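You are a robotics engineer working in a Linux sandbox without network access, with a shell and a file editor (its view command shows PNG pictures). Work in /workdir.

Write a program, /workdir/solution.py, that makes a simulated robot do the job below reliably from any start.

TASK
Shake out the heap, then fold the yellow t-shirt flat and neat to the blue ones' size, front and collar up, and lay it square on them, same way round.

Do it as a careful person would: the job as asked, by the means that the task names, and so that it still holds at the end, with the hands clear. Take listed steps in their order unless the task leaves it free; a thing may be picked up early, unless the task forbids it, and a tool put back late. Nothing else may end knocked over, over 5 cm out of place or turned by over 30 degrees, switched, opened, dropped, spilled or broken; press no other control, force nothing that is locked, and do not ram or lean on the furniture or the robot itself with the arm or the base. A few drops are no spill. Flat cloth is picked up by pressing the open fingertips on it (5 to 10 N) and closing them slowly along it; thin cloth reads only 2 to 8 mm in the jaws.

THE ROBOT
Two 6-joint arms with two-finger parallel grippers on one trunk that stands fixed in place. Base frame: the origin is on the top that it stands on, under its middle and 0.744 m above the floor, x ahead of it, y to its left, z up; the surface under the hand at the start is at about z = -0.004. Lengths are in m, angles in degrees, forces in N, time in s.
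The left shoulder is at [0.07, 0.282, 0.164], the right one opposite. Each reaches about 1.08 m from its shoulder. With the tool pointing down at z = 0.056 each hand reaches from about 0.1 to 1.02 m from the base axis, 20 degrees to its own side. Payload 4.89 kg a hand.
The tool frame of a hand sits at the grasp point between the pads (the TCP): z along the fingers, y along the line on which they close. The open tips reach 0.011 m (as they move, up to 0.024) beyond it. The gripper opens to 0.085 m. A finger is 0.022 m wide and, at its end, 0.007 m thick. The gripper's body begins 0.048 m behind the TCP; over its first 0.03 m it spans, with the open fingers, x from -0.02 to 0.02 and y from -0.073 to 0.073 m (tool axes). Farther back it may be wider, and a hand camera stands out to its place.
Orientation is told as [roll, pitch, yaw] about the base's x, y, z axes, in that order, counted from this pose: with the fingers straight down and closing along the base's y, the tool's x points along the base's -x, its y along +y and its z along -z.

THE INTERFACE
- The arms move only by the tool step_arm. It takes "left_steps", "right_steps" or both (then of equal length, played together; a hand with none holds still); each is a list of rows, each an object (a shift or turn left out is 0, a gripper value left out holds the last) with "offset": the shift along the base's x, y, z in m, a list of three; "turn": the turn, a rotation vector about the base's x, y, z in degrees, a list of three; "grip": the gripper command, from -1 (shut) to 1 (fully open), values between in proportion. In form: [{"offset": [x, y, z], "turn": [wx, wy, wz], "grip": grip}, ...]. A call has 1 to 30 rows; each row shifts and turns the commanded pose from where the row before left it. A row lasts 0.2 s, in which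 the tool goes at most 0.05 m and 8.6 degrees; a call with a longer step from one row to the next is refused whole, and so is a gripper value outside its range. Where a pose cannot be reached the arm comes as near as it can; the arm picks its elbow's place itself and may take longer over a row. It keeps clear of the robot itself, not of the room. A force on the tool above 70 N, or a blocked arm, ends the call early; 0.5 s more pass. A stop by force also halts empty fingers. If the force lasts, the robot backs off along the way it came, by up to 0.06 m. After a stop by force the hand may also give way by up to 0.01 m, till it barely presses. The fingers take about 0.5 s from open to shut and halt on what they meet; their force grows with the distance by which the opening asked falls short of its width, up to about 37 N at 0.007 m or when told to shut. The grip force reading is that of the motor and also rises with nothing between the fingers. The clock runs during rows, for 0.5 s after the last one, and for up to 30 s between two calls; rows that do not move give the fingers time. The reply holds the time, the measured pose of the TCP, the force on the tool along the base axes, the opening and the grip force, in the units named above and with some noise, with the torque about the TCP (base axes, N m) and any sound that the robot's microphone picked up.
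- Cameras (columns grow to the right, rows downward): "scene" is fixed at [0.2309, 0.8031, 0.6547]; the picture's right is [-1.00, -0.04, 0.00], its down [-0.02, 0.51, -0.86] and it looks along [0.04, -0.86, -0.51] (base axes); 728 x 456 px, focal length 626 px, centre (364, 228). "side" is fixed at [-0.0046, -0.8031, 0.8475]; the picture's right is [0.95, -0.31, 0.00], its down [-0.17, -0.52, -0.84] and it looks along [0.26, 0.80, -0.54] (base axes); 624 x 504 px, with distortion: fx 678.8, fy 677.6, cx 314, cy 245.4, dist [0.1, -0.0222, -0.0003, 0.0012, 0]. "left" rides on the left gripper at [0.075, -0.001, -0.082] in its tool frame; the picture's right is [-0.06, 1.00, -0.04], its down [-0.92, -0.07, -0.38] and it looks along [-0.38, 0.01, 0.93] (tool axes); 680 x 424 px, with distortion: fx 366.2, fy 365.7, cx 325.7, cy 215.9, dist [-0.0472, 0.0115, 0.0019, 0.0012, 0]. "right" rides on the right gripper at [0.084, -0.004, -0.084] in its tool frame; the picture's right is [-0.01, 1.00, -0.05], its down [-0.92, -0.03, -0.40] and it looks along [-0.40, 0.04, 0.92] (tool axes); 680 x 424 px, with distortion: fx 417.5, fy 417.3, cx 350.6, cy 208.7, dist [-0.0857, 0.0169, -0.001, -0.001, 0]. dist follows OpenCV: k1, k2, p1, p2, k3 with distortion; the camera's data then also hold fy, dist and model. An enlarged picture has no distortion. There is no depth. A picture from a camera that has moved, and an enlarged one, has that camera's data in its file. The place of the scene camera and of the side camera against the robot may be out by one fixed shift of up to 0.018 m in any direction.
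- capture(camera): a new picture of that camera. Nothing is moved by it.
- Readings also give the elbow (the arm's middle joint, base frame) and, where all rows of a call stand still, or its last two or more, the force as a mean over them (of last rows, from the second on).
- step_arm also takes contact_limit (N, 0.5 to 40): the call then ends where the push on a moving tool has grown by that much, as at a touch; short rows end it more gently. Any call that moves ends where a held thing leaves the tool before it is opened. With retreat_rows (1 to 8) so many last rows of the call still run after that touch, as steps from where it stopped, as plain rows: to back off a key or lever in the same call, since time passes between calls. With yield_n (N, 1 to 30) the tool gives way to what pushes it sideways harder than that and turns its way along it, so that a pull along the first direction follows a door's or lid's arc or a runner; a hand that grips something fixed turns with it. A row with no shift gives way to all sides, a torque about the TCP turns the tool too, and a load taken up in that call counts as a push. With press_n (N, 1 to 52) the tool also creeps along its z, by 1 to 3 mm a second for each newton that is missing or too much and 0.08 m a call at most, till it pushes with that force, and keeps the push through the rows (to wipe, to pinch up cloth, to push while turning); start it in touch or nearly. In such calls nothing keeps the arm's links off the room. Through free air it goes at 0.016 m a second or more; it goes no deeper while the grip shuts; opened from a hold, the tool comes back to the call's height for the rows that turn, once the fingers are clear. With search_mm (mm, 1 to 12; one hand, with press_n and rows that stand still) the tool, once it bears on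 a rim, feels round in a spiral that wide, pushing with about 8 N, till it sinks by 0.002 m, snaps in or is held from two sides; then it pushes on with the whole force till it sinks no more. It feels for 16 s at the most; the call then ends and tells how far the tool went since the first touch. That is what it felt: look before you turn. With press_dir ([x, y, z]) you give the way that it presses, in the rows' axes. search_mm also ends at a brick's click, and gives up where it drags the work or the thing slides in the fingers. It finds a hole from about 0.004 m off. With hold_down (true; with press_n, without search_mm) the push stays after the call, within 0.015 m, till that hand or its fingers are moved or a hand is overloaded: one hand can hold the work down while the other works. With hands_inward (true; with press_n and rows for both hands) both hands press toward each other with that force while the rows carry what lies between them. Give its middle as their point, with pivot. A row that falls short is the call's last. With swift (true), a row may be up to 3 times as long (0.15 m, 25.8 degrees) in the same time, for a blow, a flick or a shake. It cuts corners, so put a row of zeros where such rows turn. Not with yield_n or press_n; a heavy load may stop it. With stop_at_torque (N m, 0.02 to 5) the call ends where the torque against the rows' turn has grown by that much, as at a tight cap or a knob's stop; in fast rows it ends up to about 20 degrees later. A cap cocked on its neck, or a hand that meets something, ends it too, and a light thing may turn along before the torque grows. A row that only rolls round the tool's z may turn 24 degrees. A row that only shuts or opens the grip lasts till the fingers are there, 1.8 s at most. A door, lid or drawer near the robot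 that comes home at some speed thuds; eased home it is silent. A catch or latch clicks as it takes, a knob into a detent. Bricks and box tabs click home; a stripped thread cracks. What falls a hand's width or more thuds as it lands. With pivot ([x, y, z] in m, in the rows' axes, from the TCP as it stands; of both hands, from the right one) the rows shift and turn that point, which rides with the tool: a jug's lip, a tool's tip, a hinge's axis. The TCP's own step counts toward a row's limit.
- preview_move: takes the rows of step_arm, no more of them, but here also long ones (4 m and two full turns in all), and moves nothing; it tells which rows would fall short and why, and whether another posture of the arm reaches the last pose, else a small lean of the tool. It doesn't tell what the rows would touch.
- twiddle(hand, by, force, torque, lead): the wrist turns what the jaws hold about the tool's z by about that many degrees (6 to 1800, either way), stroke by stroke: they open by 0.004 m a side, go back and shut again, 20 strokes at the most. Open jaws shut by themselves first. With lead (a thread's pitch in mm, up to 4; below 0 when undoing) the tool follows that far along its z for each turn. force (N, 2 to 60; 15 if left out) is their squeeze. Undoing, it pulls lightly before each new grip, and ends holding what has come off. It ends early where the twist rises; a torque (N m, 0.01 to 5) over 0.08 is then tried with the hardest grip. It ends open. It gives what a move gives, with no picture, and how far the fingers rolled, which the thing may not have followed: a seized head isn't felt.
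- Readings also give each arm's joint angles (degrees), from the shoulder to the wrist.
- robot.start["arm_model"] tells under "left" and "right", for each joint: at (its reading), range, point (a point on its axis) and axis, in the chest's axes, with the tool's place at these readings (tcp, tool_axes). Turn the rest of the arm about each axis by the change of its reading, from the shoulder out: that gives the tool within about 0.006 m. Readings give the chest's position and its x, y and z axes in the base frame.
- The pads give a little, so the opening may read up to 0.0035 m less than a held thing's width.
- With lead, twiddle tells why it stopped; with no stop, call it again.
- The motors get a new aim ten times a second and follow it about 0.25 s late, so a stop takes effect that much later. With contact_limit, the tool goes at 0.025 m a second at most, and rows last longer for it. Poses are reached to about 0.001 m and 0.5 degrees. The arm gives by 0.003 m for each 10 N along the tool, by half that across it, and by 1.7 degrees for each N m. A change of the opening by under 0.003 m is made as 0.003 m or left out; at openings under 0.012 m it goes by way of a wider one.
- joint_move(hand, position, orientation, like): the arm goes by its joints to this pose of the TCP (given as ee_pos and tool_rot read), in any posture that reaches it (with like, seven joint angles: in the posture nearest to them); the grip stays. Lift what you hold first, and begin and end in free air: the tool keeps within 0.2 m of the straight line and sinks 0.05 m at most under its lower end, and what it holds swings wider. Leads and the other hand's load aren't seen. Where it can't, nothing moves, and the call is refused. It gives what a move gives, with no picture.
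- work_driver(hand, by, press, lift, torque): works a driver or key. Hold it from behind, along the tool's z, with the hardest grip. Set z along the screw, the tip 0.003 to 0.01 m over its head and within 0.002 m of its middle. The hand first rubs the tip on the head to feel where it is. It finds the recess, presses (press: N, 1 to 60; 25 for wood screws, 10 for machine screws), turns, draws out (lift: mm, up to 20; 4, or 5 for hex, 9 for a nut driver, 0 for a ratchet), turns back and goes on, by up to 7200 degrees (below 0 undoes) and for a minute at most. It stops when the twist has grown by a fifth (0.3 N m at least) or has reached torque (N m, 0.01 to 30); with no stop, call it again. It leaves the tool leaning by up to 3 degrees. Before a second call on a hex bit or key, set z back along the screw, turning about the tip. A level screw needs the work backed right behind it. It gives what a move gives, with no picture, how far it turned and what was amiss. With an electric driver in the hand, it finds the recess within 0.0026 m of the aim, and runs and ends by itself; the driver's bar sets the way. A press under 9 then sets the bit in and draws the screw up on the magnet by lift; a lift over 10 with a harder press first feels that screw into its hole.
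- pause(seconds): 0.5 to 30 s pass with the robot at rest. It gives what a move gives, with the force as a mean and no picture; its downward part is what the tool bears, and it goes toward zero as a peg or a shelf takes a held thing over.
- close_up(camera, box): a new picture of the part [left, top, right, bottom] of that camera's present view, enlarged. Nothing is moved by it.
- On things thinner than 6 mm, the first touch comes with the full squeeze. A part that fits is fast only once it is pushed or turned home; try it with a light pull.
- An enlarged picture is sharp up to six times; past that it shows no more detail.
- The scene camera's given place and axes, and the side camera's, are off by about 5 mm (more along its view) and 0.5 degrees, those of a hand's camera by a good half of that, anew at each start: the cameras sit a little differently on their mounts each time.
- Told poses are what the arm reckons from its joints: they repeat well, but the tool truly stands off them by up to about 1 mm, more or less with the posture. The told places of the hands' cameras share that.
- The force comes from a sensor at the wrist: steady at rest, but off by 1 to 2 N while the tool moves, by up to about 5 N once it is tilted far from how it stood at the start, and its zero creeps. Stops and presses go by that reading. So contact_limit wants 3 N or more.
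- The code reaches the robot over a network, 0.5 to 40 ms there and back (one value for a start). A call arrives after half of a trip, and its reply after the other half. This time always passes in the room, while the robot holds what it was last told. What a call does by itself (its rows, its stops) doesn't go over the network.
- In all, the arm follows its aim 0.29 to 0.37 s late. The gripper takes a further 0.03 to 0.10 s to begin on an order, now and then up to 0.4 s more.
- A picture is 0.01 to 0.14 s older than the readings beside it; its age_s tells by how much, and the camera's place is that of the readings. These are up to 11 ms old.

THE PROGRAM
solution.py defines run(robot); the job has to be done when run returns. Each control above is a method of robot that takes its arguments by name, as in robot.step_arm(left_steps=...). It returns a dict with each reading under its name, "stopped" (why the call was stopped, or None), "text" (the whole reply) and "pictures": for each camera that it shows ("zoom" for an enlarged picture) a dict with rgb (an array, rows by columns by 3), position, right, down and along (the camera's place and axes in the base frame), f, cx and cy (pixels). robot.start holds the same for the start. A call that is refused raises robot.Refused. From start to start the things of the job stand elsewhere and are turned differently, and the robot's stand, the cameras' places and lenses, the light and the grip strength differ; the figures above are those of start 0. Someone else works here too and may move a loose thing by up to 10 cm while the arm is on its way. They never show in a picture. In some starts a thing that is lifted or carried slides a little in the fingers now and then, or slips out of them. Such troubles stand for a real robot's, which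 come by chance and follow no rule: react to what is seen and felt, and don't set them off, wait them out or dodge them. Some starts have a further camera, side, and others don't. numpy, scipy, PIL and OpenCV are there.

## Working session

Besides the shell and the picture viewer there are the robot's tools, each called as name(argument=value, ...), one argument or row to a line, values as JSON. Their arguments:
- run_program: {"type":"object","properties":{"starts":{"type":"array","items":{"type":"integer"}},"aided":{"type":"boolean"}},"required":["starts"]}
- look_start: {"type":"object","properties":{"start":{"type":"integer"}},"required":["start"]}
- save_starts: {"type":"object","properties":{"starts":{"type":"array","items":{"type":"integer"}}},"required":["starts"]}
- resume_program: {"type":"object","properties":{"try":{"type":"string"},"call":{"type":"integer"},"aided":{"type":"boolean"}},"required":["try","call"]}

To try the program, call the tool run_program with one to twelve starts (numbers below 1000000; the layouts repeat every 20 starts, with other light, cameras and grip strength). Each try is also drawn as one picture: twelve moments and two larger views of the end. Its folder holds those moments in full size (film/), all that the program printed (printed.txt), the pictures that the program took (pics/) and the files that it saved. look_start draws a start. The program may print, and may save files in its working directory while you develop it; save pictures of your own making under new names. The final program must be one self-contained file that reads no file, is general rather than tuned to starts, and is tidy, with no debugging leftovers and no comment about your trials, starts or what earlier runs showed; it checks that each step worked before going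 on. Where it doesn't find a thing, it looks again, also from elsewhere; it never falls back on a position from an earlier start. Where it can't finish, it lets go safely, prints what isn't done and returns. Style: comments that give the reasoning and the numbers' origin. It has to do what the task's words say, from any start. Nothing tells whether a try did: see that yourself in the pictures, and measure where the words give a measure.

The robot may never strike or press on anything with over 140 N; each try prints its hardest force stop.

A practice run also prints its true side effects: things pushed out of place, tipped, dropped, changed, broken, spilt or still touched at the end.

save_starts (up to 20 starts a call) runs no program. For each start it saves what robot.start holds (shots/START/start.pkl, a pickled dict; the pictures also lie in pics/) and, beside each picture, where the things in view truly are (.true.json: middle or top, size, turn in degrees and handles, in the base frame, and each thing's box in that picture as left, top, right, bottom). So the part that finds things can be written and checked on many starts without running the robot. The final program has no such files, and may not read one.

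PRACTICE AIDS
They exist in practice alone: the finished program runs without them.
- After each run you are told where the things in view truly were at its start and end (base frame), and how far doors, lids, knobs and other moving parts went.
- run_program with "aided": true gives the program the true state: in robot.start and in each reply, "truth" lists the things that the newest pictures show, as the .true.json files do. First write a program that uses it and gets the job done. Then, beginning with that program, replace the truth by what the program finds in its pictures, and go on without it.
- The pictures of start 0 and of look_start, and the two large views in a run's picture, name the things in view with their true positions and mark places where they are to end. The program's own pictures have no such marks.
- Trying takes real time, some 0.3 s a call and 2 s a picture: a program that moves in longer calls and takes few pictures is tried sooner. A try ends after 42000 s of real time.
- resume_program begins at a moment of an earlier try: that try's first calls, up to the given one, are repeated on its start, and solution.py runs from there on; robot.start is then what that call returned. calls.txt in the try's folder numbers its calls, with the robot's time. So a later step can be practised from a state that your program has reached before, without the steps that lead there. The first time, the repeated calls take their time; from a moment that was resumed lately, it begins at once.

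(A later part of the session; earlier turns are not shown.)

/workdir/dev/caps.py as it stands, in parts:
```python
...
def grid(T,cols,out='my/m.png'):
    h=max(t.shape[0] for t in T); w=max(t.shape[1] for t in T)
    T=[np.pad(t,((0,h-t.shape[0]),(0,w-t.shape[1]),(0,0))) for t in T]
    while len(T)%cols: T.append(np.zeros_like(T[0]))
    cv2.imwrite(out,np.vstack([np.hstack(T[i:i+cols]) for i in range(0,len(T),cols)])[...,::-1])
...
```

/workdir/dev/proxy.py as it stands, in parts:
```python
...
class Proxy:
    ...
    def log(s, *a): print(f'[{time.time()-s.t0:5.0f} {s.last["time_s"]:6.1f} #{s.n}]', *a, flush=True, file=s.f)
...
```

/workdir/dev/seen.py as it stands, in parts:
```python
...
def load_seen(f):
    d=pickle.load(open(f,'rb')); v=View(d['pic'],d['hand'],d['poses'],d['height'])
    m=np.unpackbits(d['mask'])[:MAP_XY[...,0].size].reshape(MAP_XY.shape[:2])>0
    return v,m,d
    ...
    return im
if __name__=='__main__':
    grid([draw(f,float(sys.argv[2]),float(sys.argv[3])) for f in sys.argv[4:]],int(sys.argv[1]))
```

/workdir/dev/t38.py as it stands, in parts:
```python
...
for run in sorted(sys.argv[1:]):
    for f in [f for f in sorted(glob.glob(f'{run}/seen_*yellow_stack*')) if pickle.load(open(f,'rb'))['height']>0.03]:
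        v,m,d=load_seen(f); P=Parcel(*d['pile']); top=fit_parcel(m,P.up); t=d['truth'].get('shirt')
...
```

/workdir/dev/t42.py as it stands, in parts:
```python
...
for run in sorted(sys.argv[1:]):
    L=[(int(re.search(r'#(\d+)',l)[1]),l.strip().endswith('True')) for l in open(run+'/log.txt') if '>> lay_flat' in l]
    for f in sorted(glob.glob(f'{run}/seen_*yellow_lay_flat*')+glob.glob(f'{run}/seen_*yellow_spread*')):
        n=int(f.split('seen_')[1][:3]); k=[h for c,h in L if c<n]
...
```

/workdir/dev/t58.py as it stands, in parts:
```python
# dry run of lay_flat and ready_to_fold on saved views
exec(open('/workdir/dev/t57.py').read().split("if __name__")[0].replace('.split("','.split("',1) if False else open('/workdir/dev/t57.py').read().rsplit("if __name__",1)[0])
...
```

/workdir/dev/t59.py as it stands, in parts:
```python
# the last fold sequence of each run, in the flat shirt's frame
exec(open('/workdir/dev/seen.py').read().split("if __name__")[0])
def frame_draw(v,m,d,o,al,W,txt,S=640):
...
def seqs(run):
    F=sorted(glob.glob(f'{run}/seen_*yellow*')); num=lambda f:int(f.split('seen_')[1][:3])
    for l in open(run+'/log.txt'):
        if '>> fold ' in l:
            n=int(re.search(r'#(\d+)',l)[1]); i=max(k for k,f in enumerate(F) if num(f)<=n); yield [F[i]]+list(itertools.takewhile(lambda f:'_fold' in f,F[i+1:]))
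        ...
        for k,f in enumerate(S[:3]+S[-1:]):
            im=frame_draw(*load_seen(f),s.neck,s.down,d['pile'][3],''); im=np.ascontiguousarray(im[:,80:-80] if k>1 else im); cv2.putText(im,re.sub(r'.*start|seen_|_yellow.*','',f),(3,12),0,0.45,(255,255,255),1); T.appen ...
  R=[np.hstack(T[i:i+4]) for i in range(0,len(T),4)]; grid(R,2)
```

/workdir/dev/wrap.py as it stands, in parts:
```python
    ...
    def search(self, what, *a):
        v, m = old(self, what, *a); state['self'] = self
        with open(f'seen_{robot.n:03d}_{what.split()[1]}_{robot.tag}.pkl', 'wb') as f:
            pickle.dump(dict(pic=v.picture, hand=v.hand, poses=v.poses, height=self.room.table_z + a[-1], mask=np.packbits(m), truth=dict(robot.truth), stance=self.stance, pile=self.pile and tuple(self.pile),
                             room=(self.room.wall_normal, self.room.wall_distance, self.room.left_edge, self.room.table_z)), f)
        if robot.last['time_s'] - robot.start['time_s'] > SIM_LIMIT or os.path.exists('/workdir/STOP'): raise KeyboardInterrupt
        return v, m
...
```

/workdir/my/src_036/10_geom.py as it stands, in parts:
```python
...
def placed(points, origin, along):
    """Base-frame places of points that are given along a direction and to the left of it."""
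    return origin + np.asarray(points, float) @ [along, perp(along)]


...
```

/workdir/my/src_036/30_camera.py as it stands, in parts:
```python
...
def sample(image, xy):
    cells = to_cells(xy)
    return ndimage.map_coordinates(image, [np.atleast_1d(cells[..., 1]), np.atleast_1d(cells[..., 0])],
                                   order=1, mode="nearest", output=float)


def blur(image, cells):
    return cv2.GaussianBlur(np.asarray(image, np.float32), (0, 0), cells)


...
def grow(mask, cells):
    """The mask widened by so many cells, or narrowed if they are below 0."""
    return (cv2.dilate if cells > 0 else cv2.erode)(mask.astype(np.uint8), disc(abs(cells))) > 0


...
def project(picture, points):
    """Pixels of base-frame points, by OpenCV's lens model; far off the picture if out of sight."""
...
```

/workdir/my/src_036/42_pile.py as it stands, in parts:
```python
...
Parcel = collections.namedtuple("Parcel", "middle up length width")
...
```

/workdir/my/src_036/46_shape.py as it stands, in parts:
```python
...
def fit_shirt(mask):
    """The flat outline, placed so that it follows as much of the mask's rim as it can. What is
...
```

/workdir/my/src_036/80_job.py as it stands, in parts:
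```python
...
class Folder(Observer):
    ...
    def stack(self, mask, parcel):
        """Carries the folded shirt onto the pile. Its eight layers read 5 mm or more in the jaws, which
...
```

View /workdir/my/m.png

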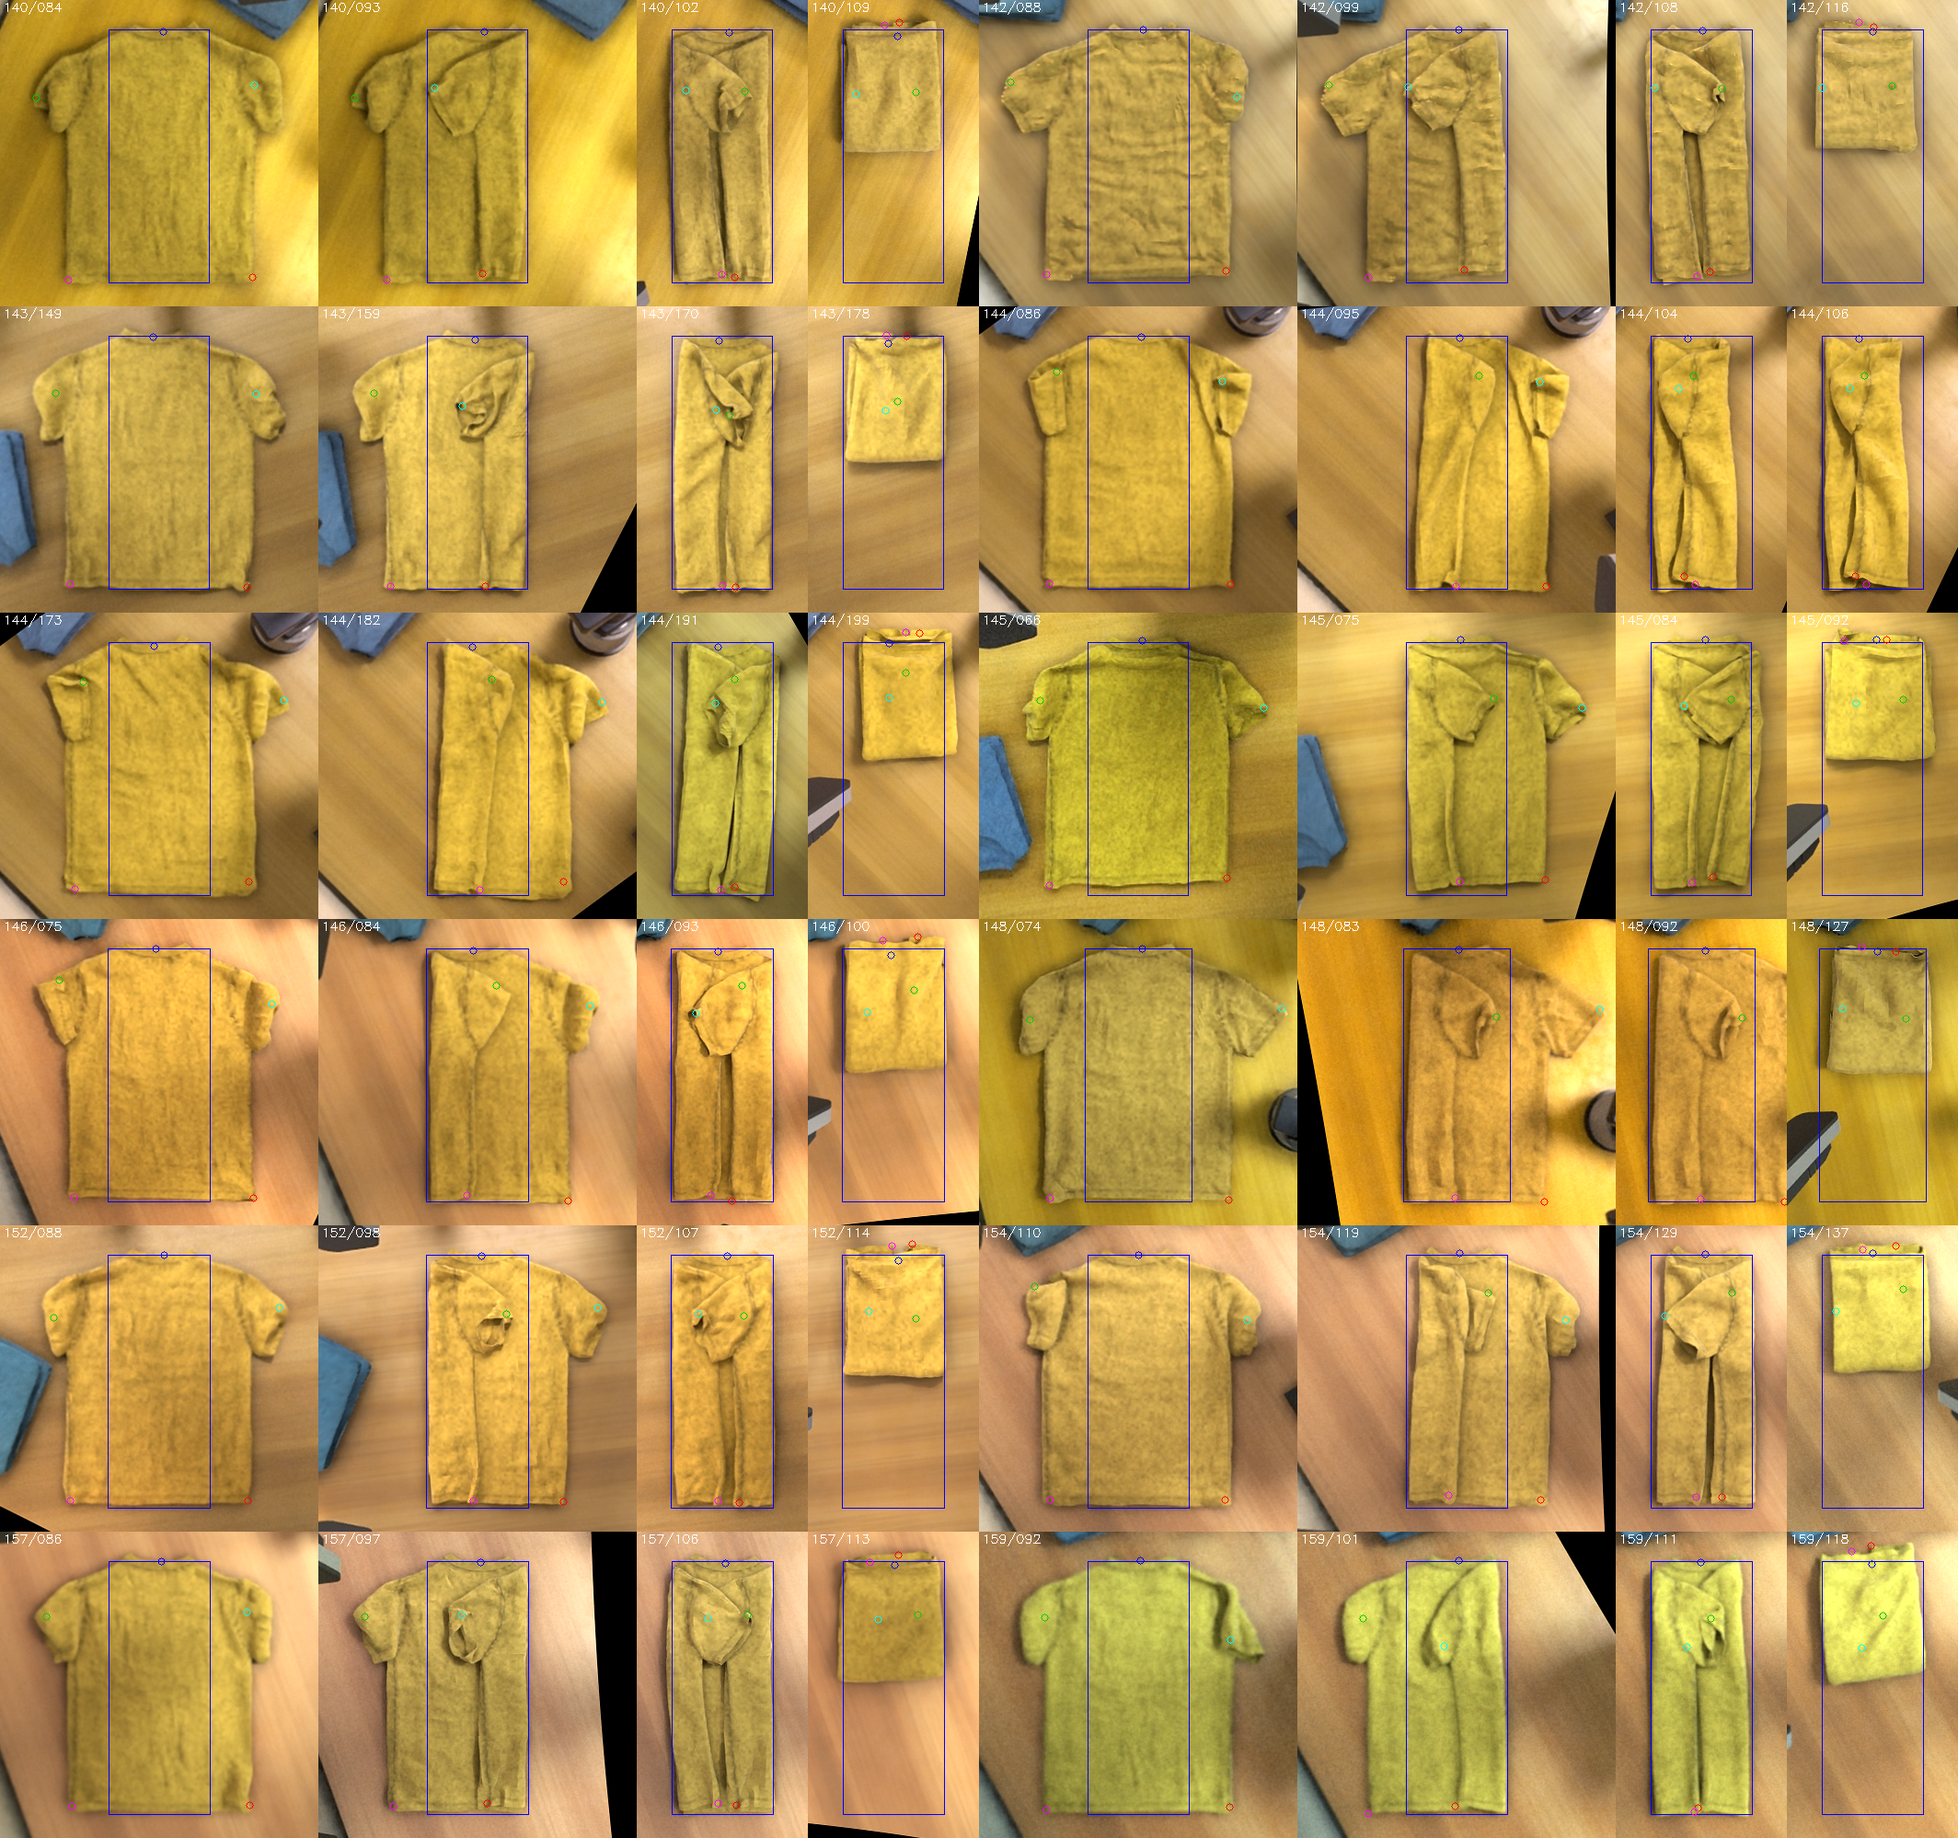

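```bash
cd /workdir && cat > dev/t60.py <<'E'
# results of lays of one kind (hem / sh), in the shirt's frame
exec(open('/workdir/dev/t59.py').read().rsplit("if __name__",1)[0])
T=[]
for run in sys.argv[2:]:
    L=[(int(re.search(r'#(\d+)',l)[1]),re.search(r"\] (True|False)",l.split('lay_flat')[1])[1]=='True') for l in open(run+'/log.txt') if '>> lay_flat' in l]
    for f in sorted(glob.glob(f'{run}/seen_*yellow_lay_flat*')):
        n=int(f.split('seen_')[1][:3]); k=[h for c,h in L if c<n]
        if k[-1]!=(sys.argv[1]=='hem'): continue
        v,m,d=load_seen(f); s=fit_shirt(m); T.append(frame_draw(v,m,d,s.neck,s.down,0.31,re.sub(r'.*start|seen_|_yellow.*','',f),420))
grid(T,8)
E
python3 dev/t60.py hem runs/03[016]_start*; cp my/m.png my/m2.png; python3 dev/t60.py sh runs/03[16]_start*
```

```text
(no output)
```

View /workdir/my/m2.png

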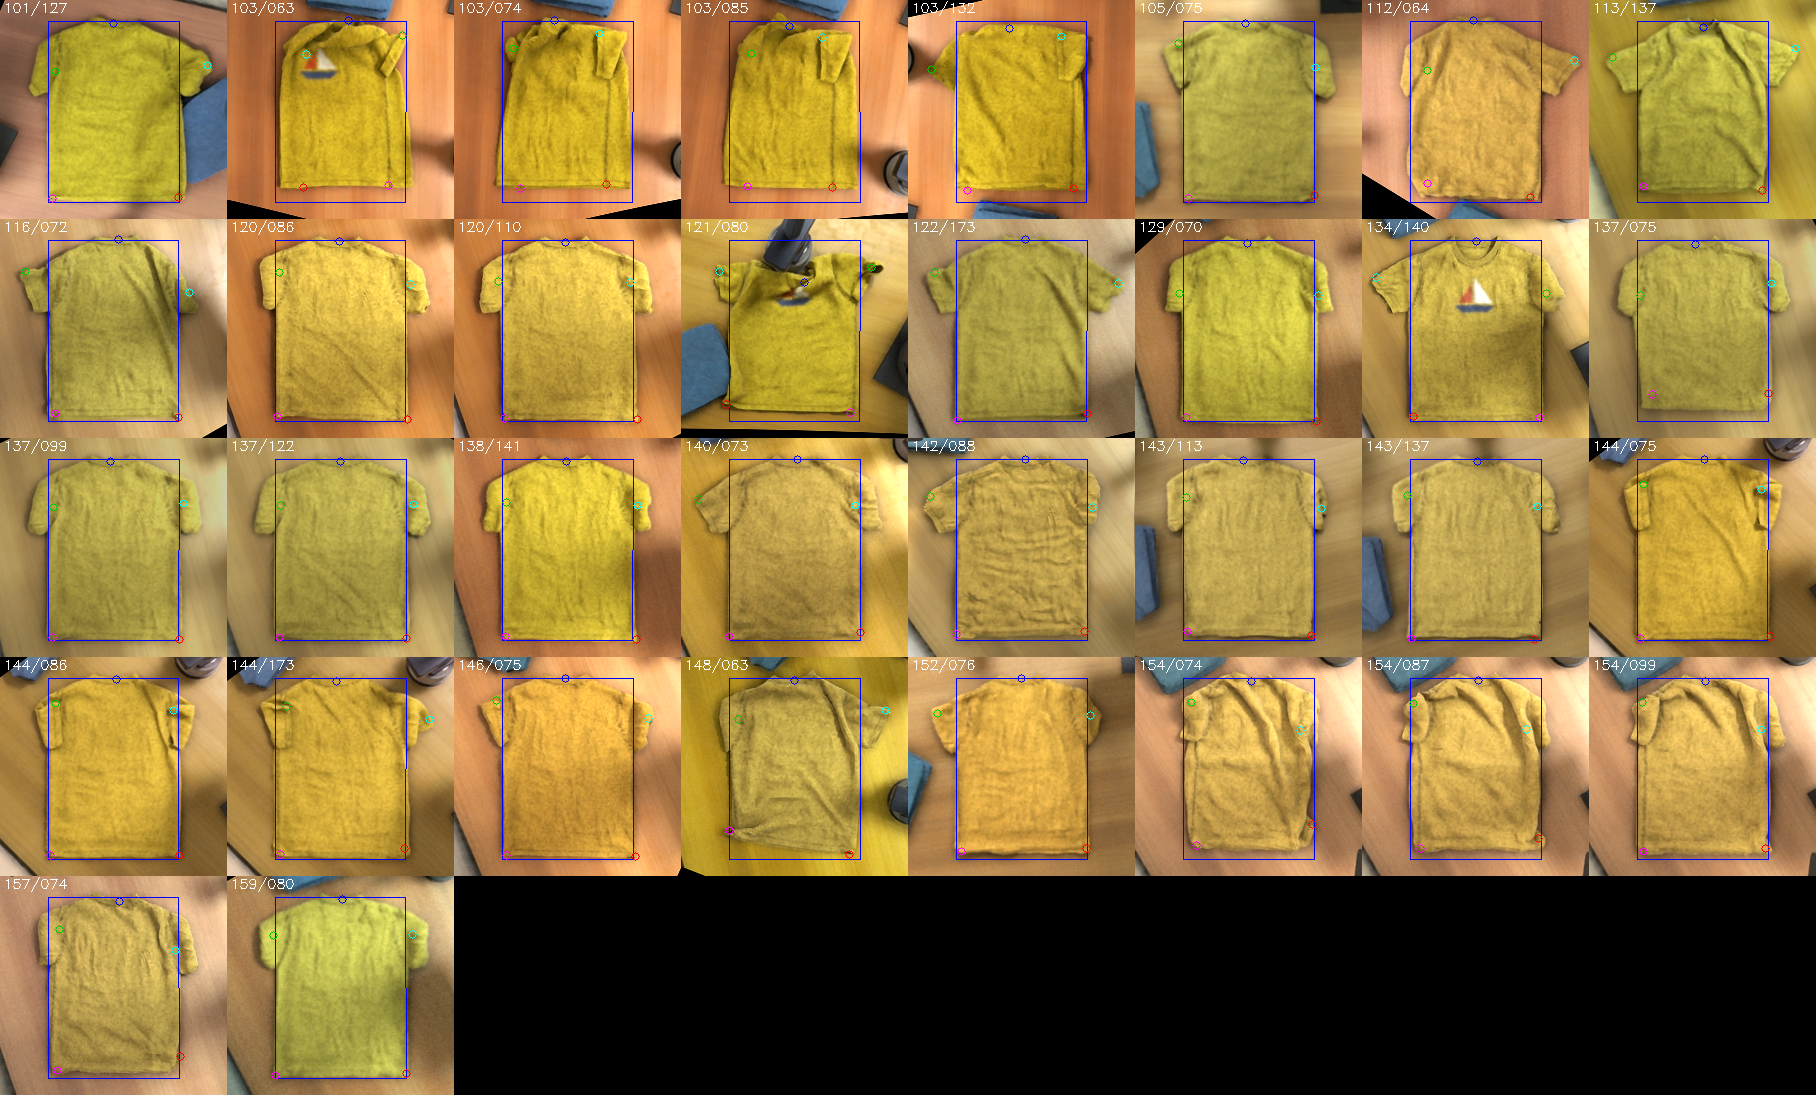

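View /workdir/my/m.png

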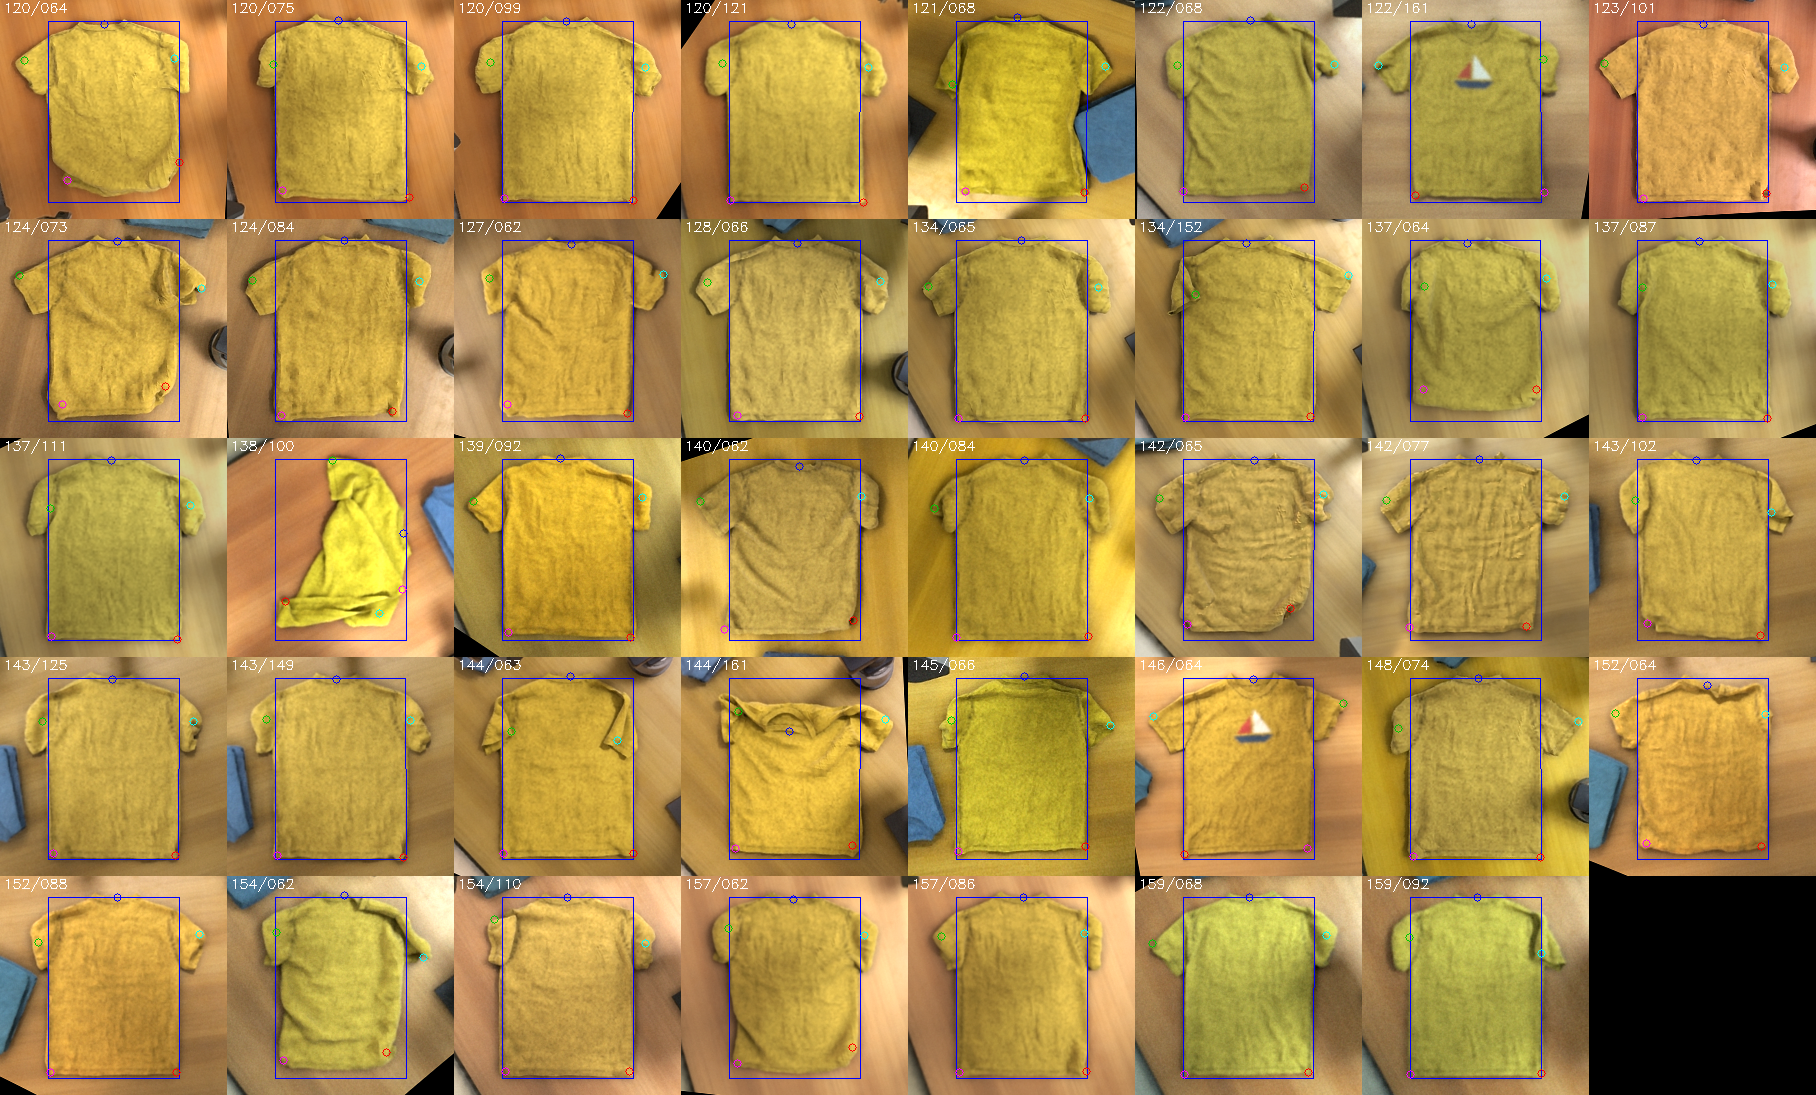

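```bash
cd /workdir && cat > dev/t61.py <<'E'
# height maps of the finished shirt by plane sweep over all views after stacking
exec(open('/workdir/dev/seen.py').read().split("if __name__")[0])
def heights(pics,o,al,zs,R=(0.14,0.12)):
    xs=np.arange(R[0],-R[0],-0.001); ys=np.arange(R[1],-R[1],-0.001); xy=placed(np.stack(np.meshgrid(xs,ys,indexing='ij'),-1),o,al); C=[]
    G=[np.log(p['rgb'].astype(np.float32).mean(-1)+10) for p in pics]
    for z in zs:
        I=[cv2.remap(g,project(p,np.dstack([xy,np.full(xy.shape[:2],z)])).astype(np.float32),None,cv2.INTER_LINEAR) for g,p in zip(G,pics)]
        I=[blur(i,1.2)-blur(i,5) for i in I]; I=[i/np.sqrt(blur(i*i,6)+1e-5) for i in I]
        C.append(sum(blur(a*b,6) for a,b in itertools.combinations(I,2)))
    return ndimage.median_filter(zs[np.argmax(C,0)],7),xy
def show(h,xy,pic,m,z0,txt):
    im=cv2.remap(pic['rgb'],project(pic,np.dstack([xy,np.full(h.shape,z0+0.02)])).astype(np.float32),None,cv2.INTER_LINEAR)
    k=sample(np.float32(grow(m,-2)),xy)>0.5; c=cv2.applyColorMap(np.uint8(np.clip((h-z0)/0.04,0,1)*255),cv2.COLORMAP_TURBO)[...,::-1]*k[...,None]
    cv2.putText(im,txt,(3,12),0,0.45,(255,255,255),1); k=sample(np.float32(grow(m,-7)),xy)>0.5
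    print(txt,'pct 5/50/95',np.round(1000*np.percentile(h[k]-z0,[5,50,95])),'std',round(1000*h[k].std(),1)); return np.hstack([im,c])
if __name__=='__main__':
    T=[]
    for run in sys.argv[1:]:
        F=[f for f in sorted(glob.glob(f'{run}/seen_*yellow_stack*')) if pickle.load(open(f,'rb'))['height']>0.03]
        if not F: continue
        v,m,d=load_seen(F[-1]); P=Parcel(*d['pile']); z0=d['room'][3]+0.038
        pics=[pickle.load(open(f,'rb'))['pic'] for f in sorted(glob.glob(f'{run}/cap_*ster.pkl'))] or [pickle.load(open(f,'rb'))['pic'] for f in F[-2:]]
        if len(pics)<2: continue
        h,xy=heights(pics,P.middle,P.up,z0+np.arange(-0.01,0.05,0.001)); T.append(show(h,xy,d['pic'],m,z0,run[-3:]))
    grid(T,4)
E
python3 dev/t61.py runs/036_start*
```

```text
143 pct 5/50/95 [21. 30. 40.] std 5.9
144 pct 5/50/95 [21. 28. 39.] std 6.0
145 pct 5/50/95 [15. 25. 34.] std 5.7
152 pct 5/50/95 [18. 24. 35.] std 5.2
154 pct 5/50/95 [24. 32. 43.] std 6.1
157 pct 5/50/95 [19. 26. 33.] std 4.5
159 pct 5/50/95 [-10.  49.  49.] std 20.4
```

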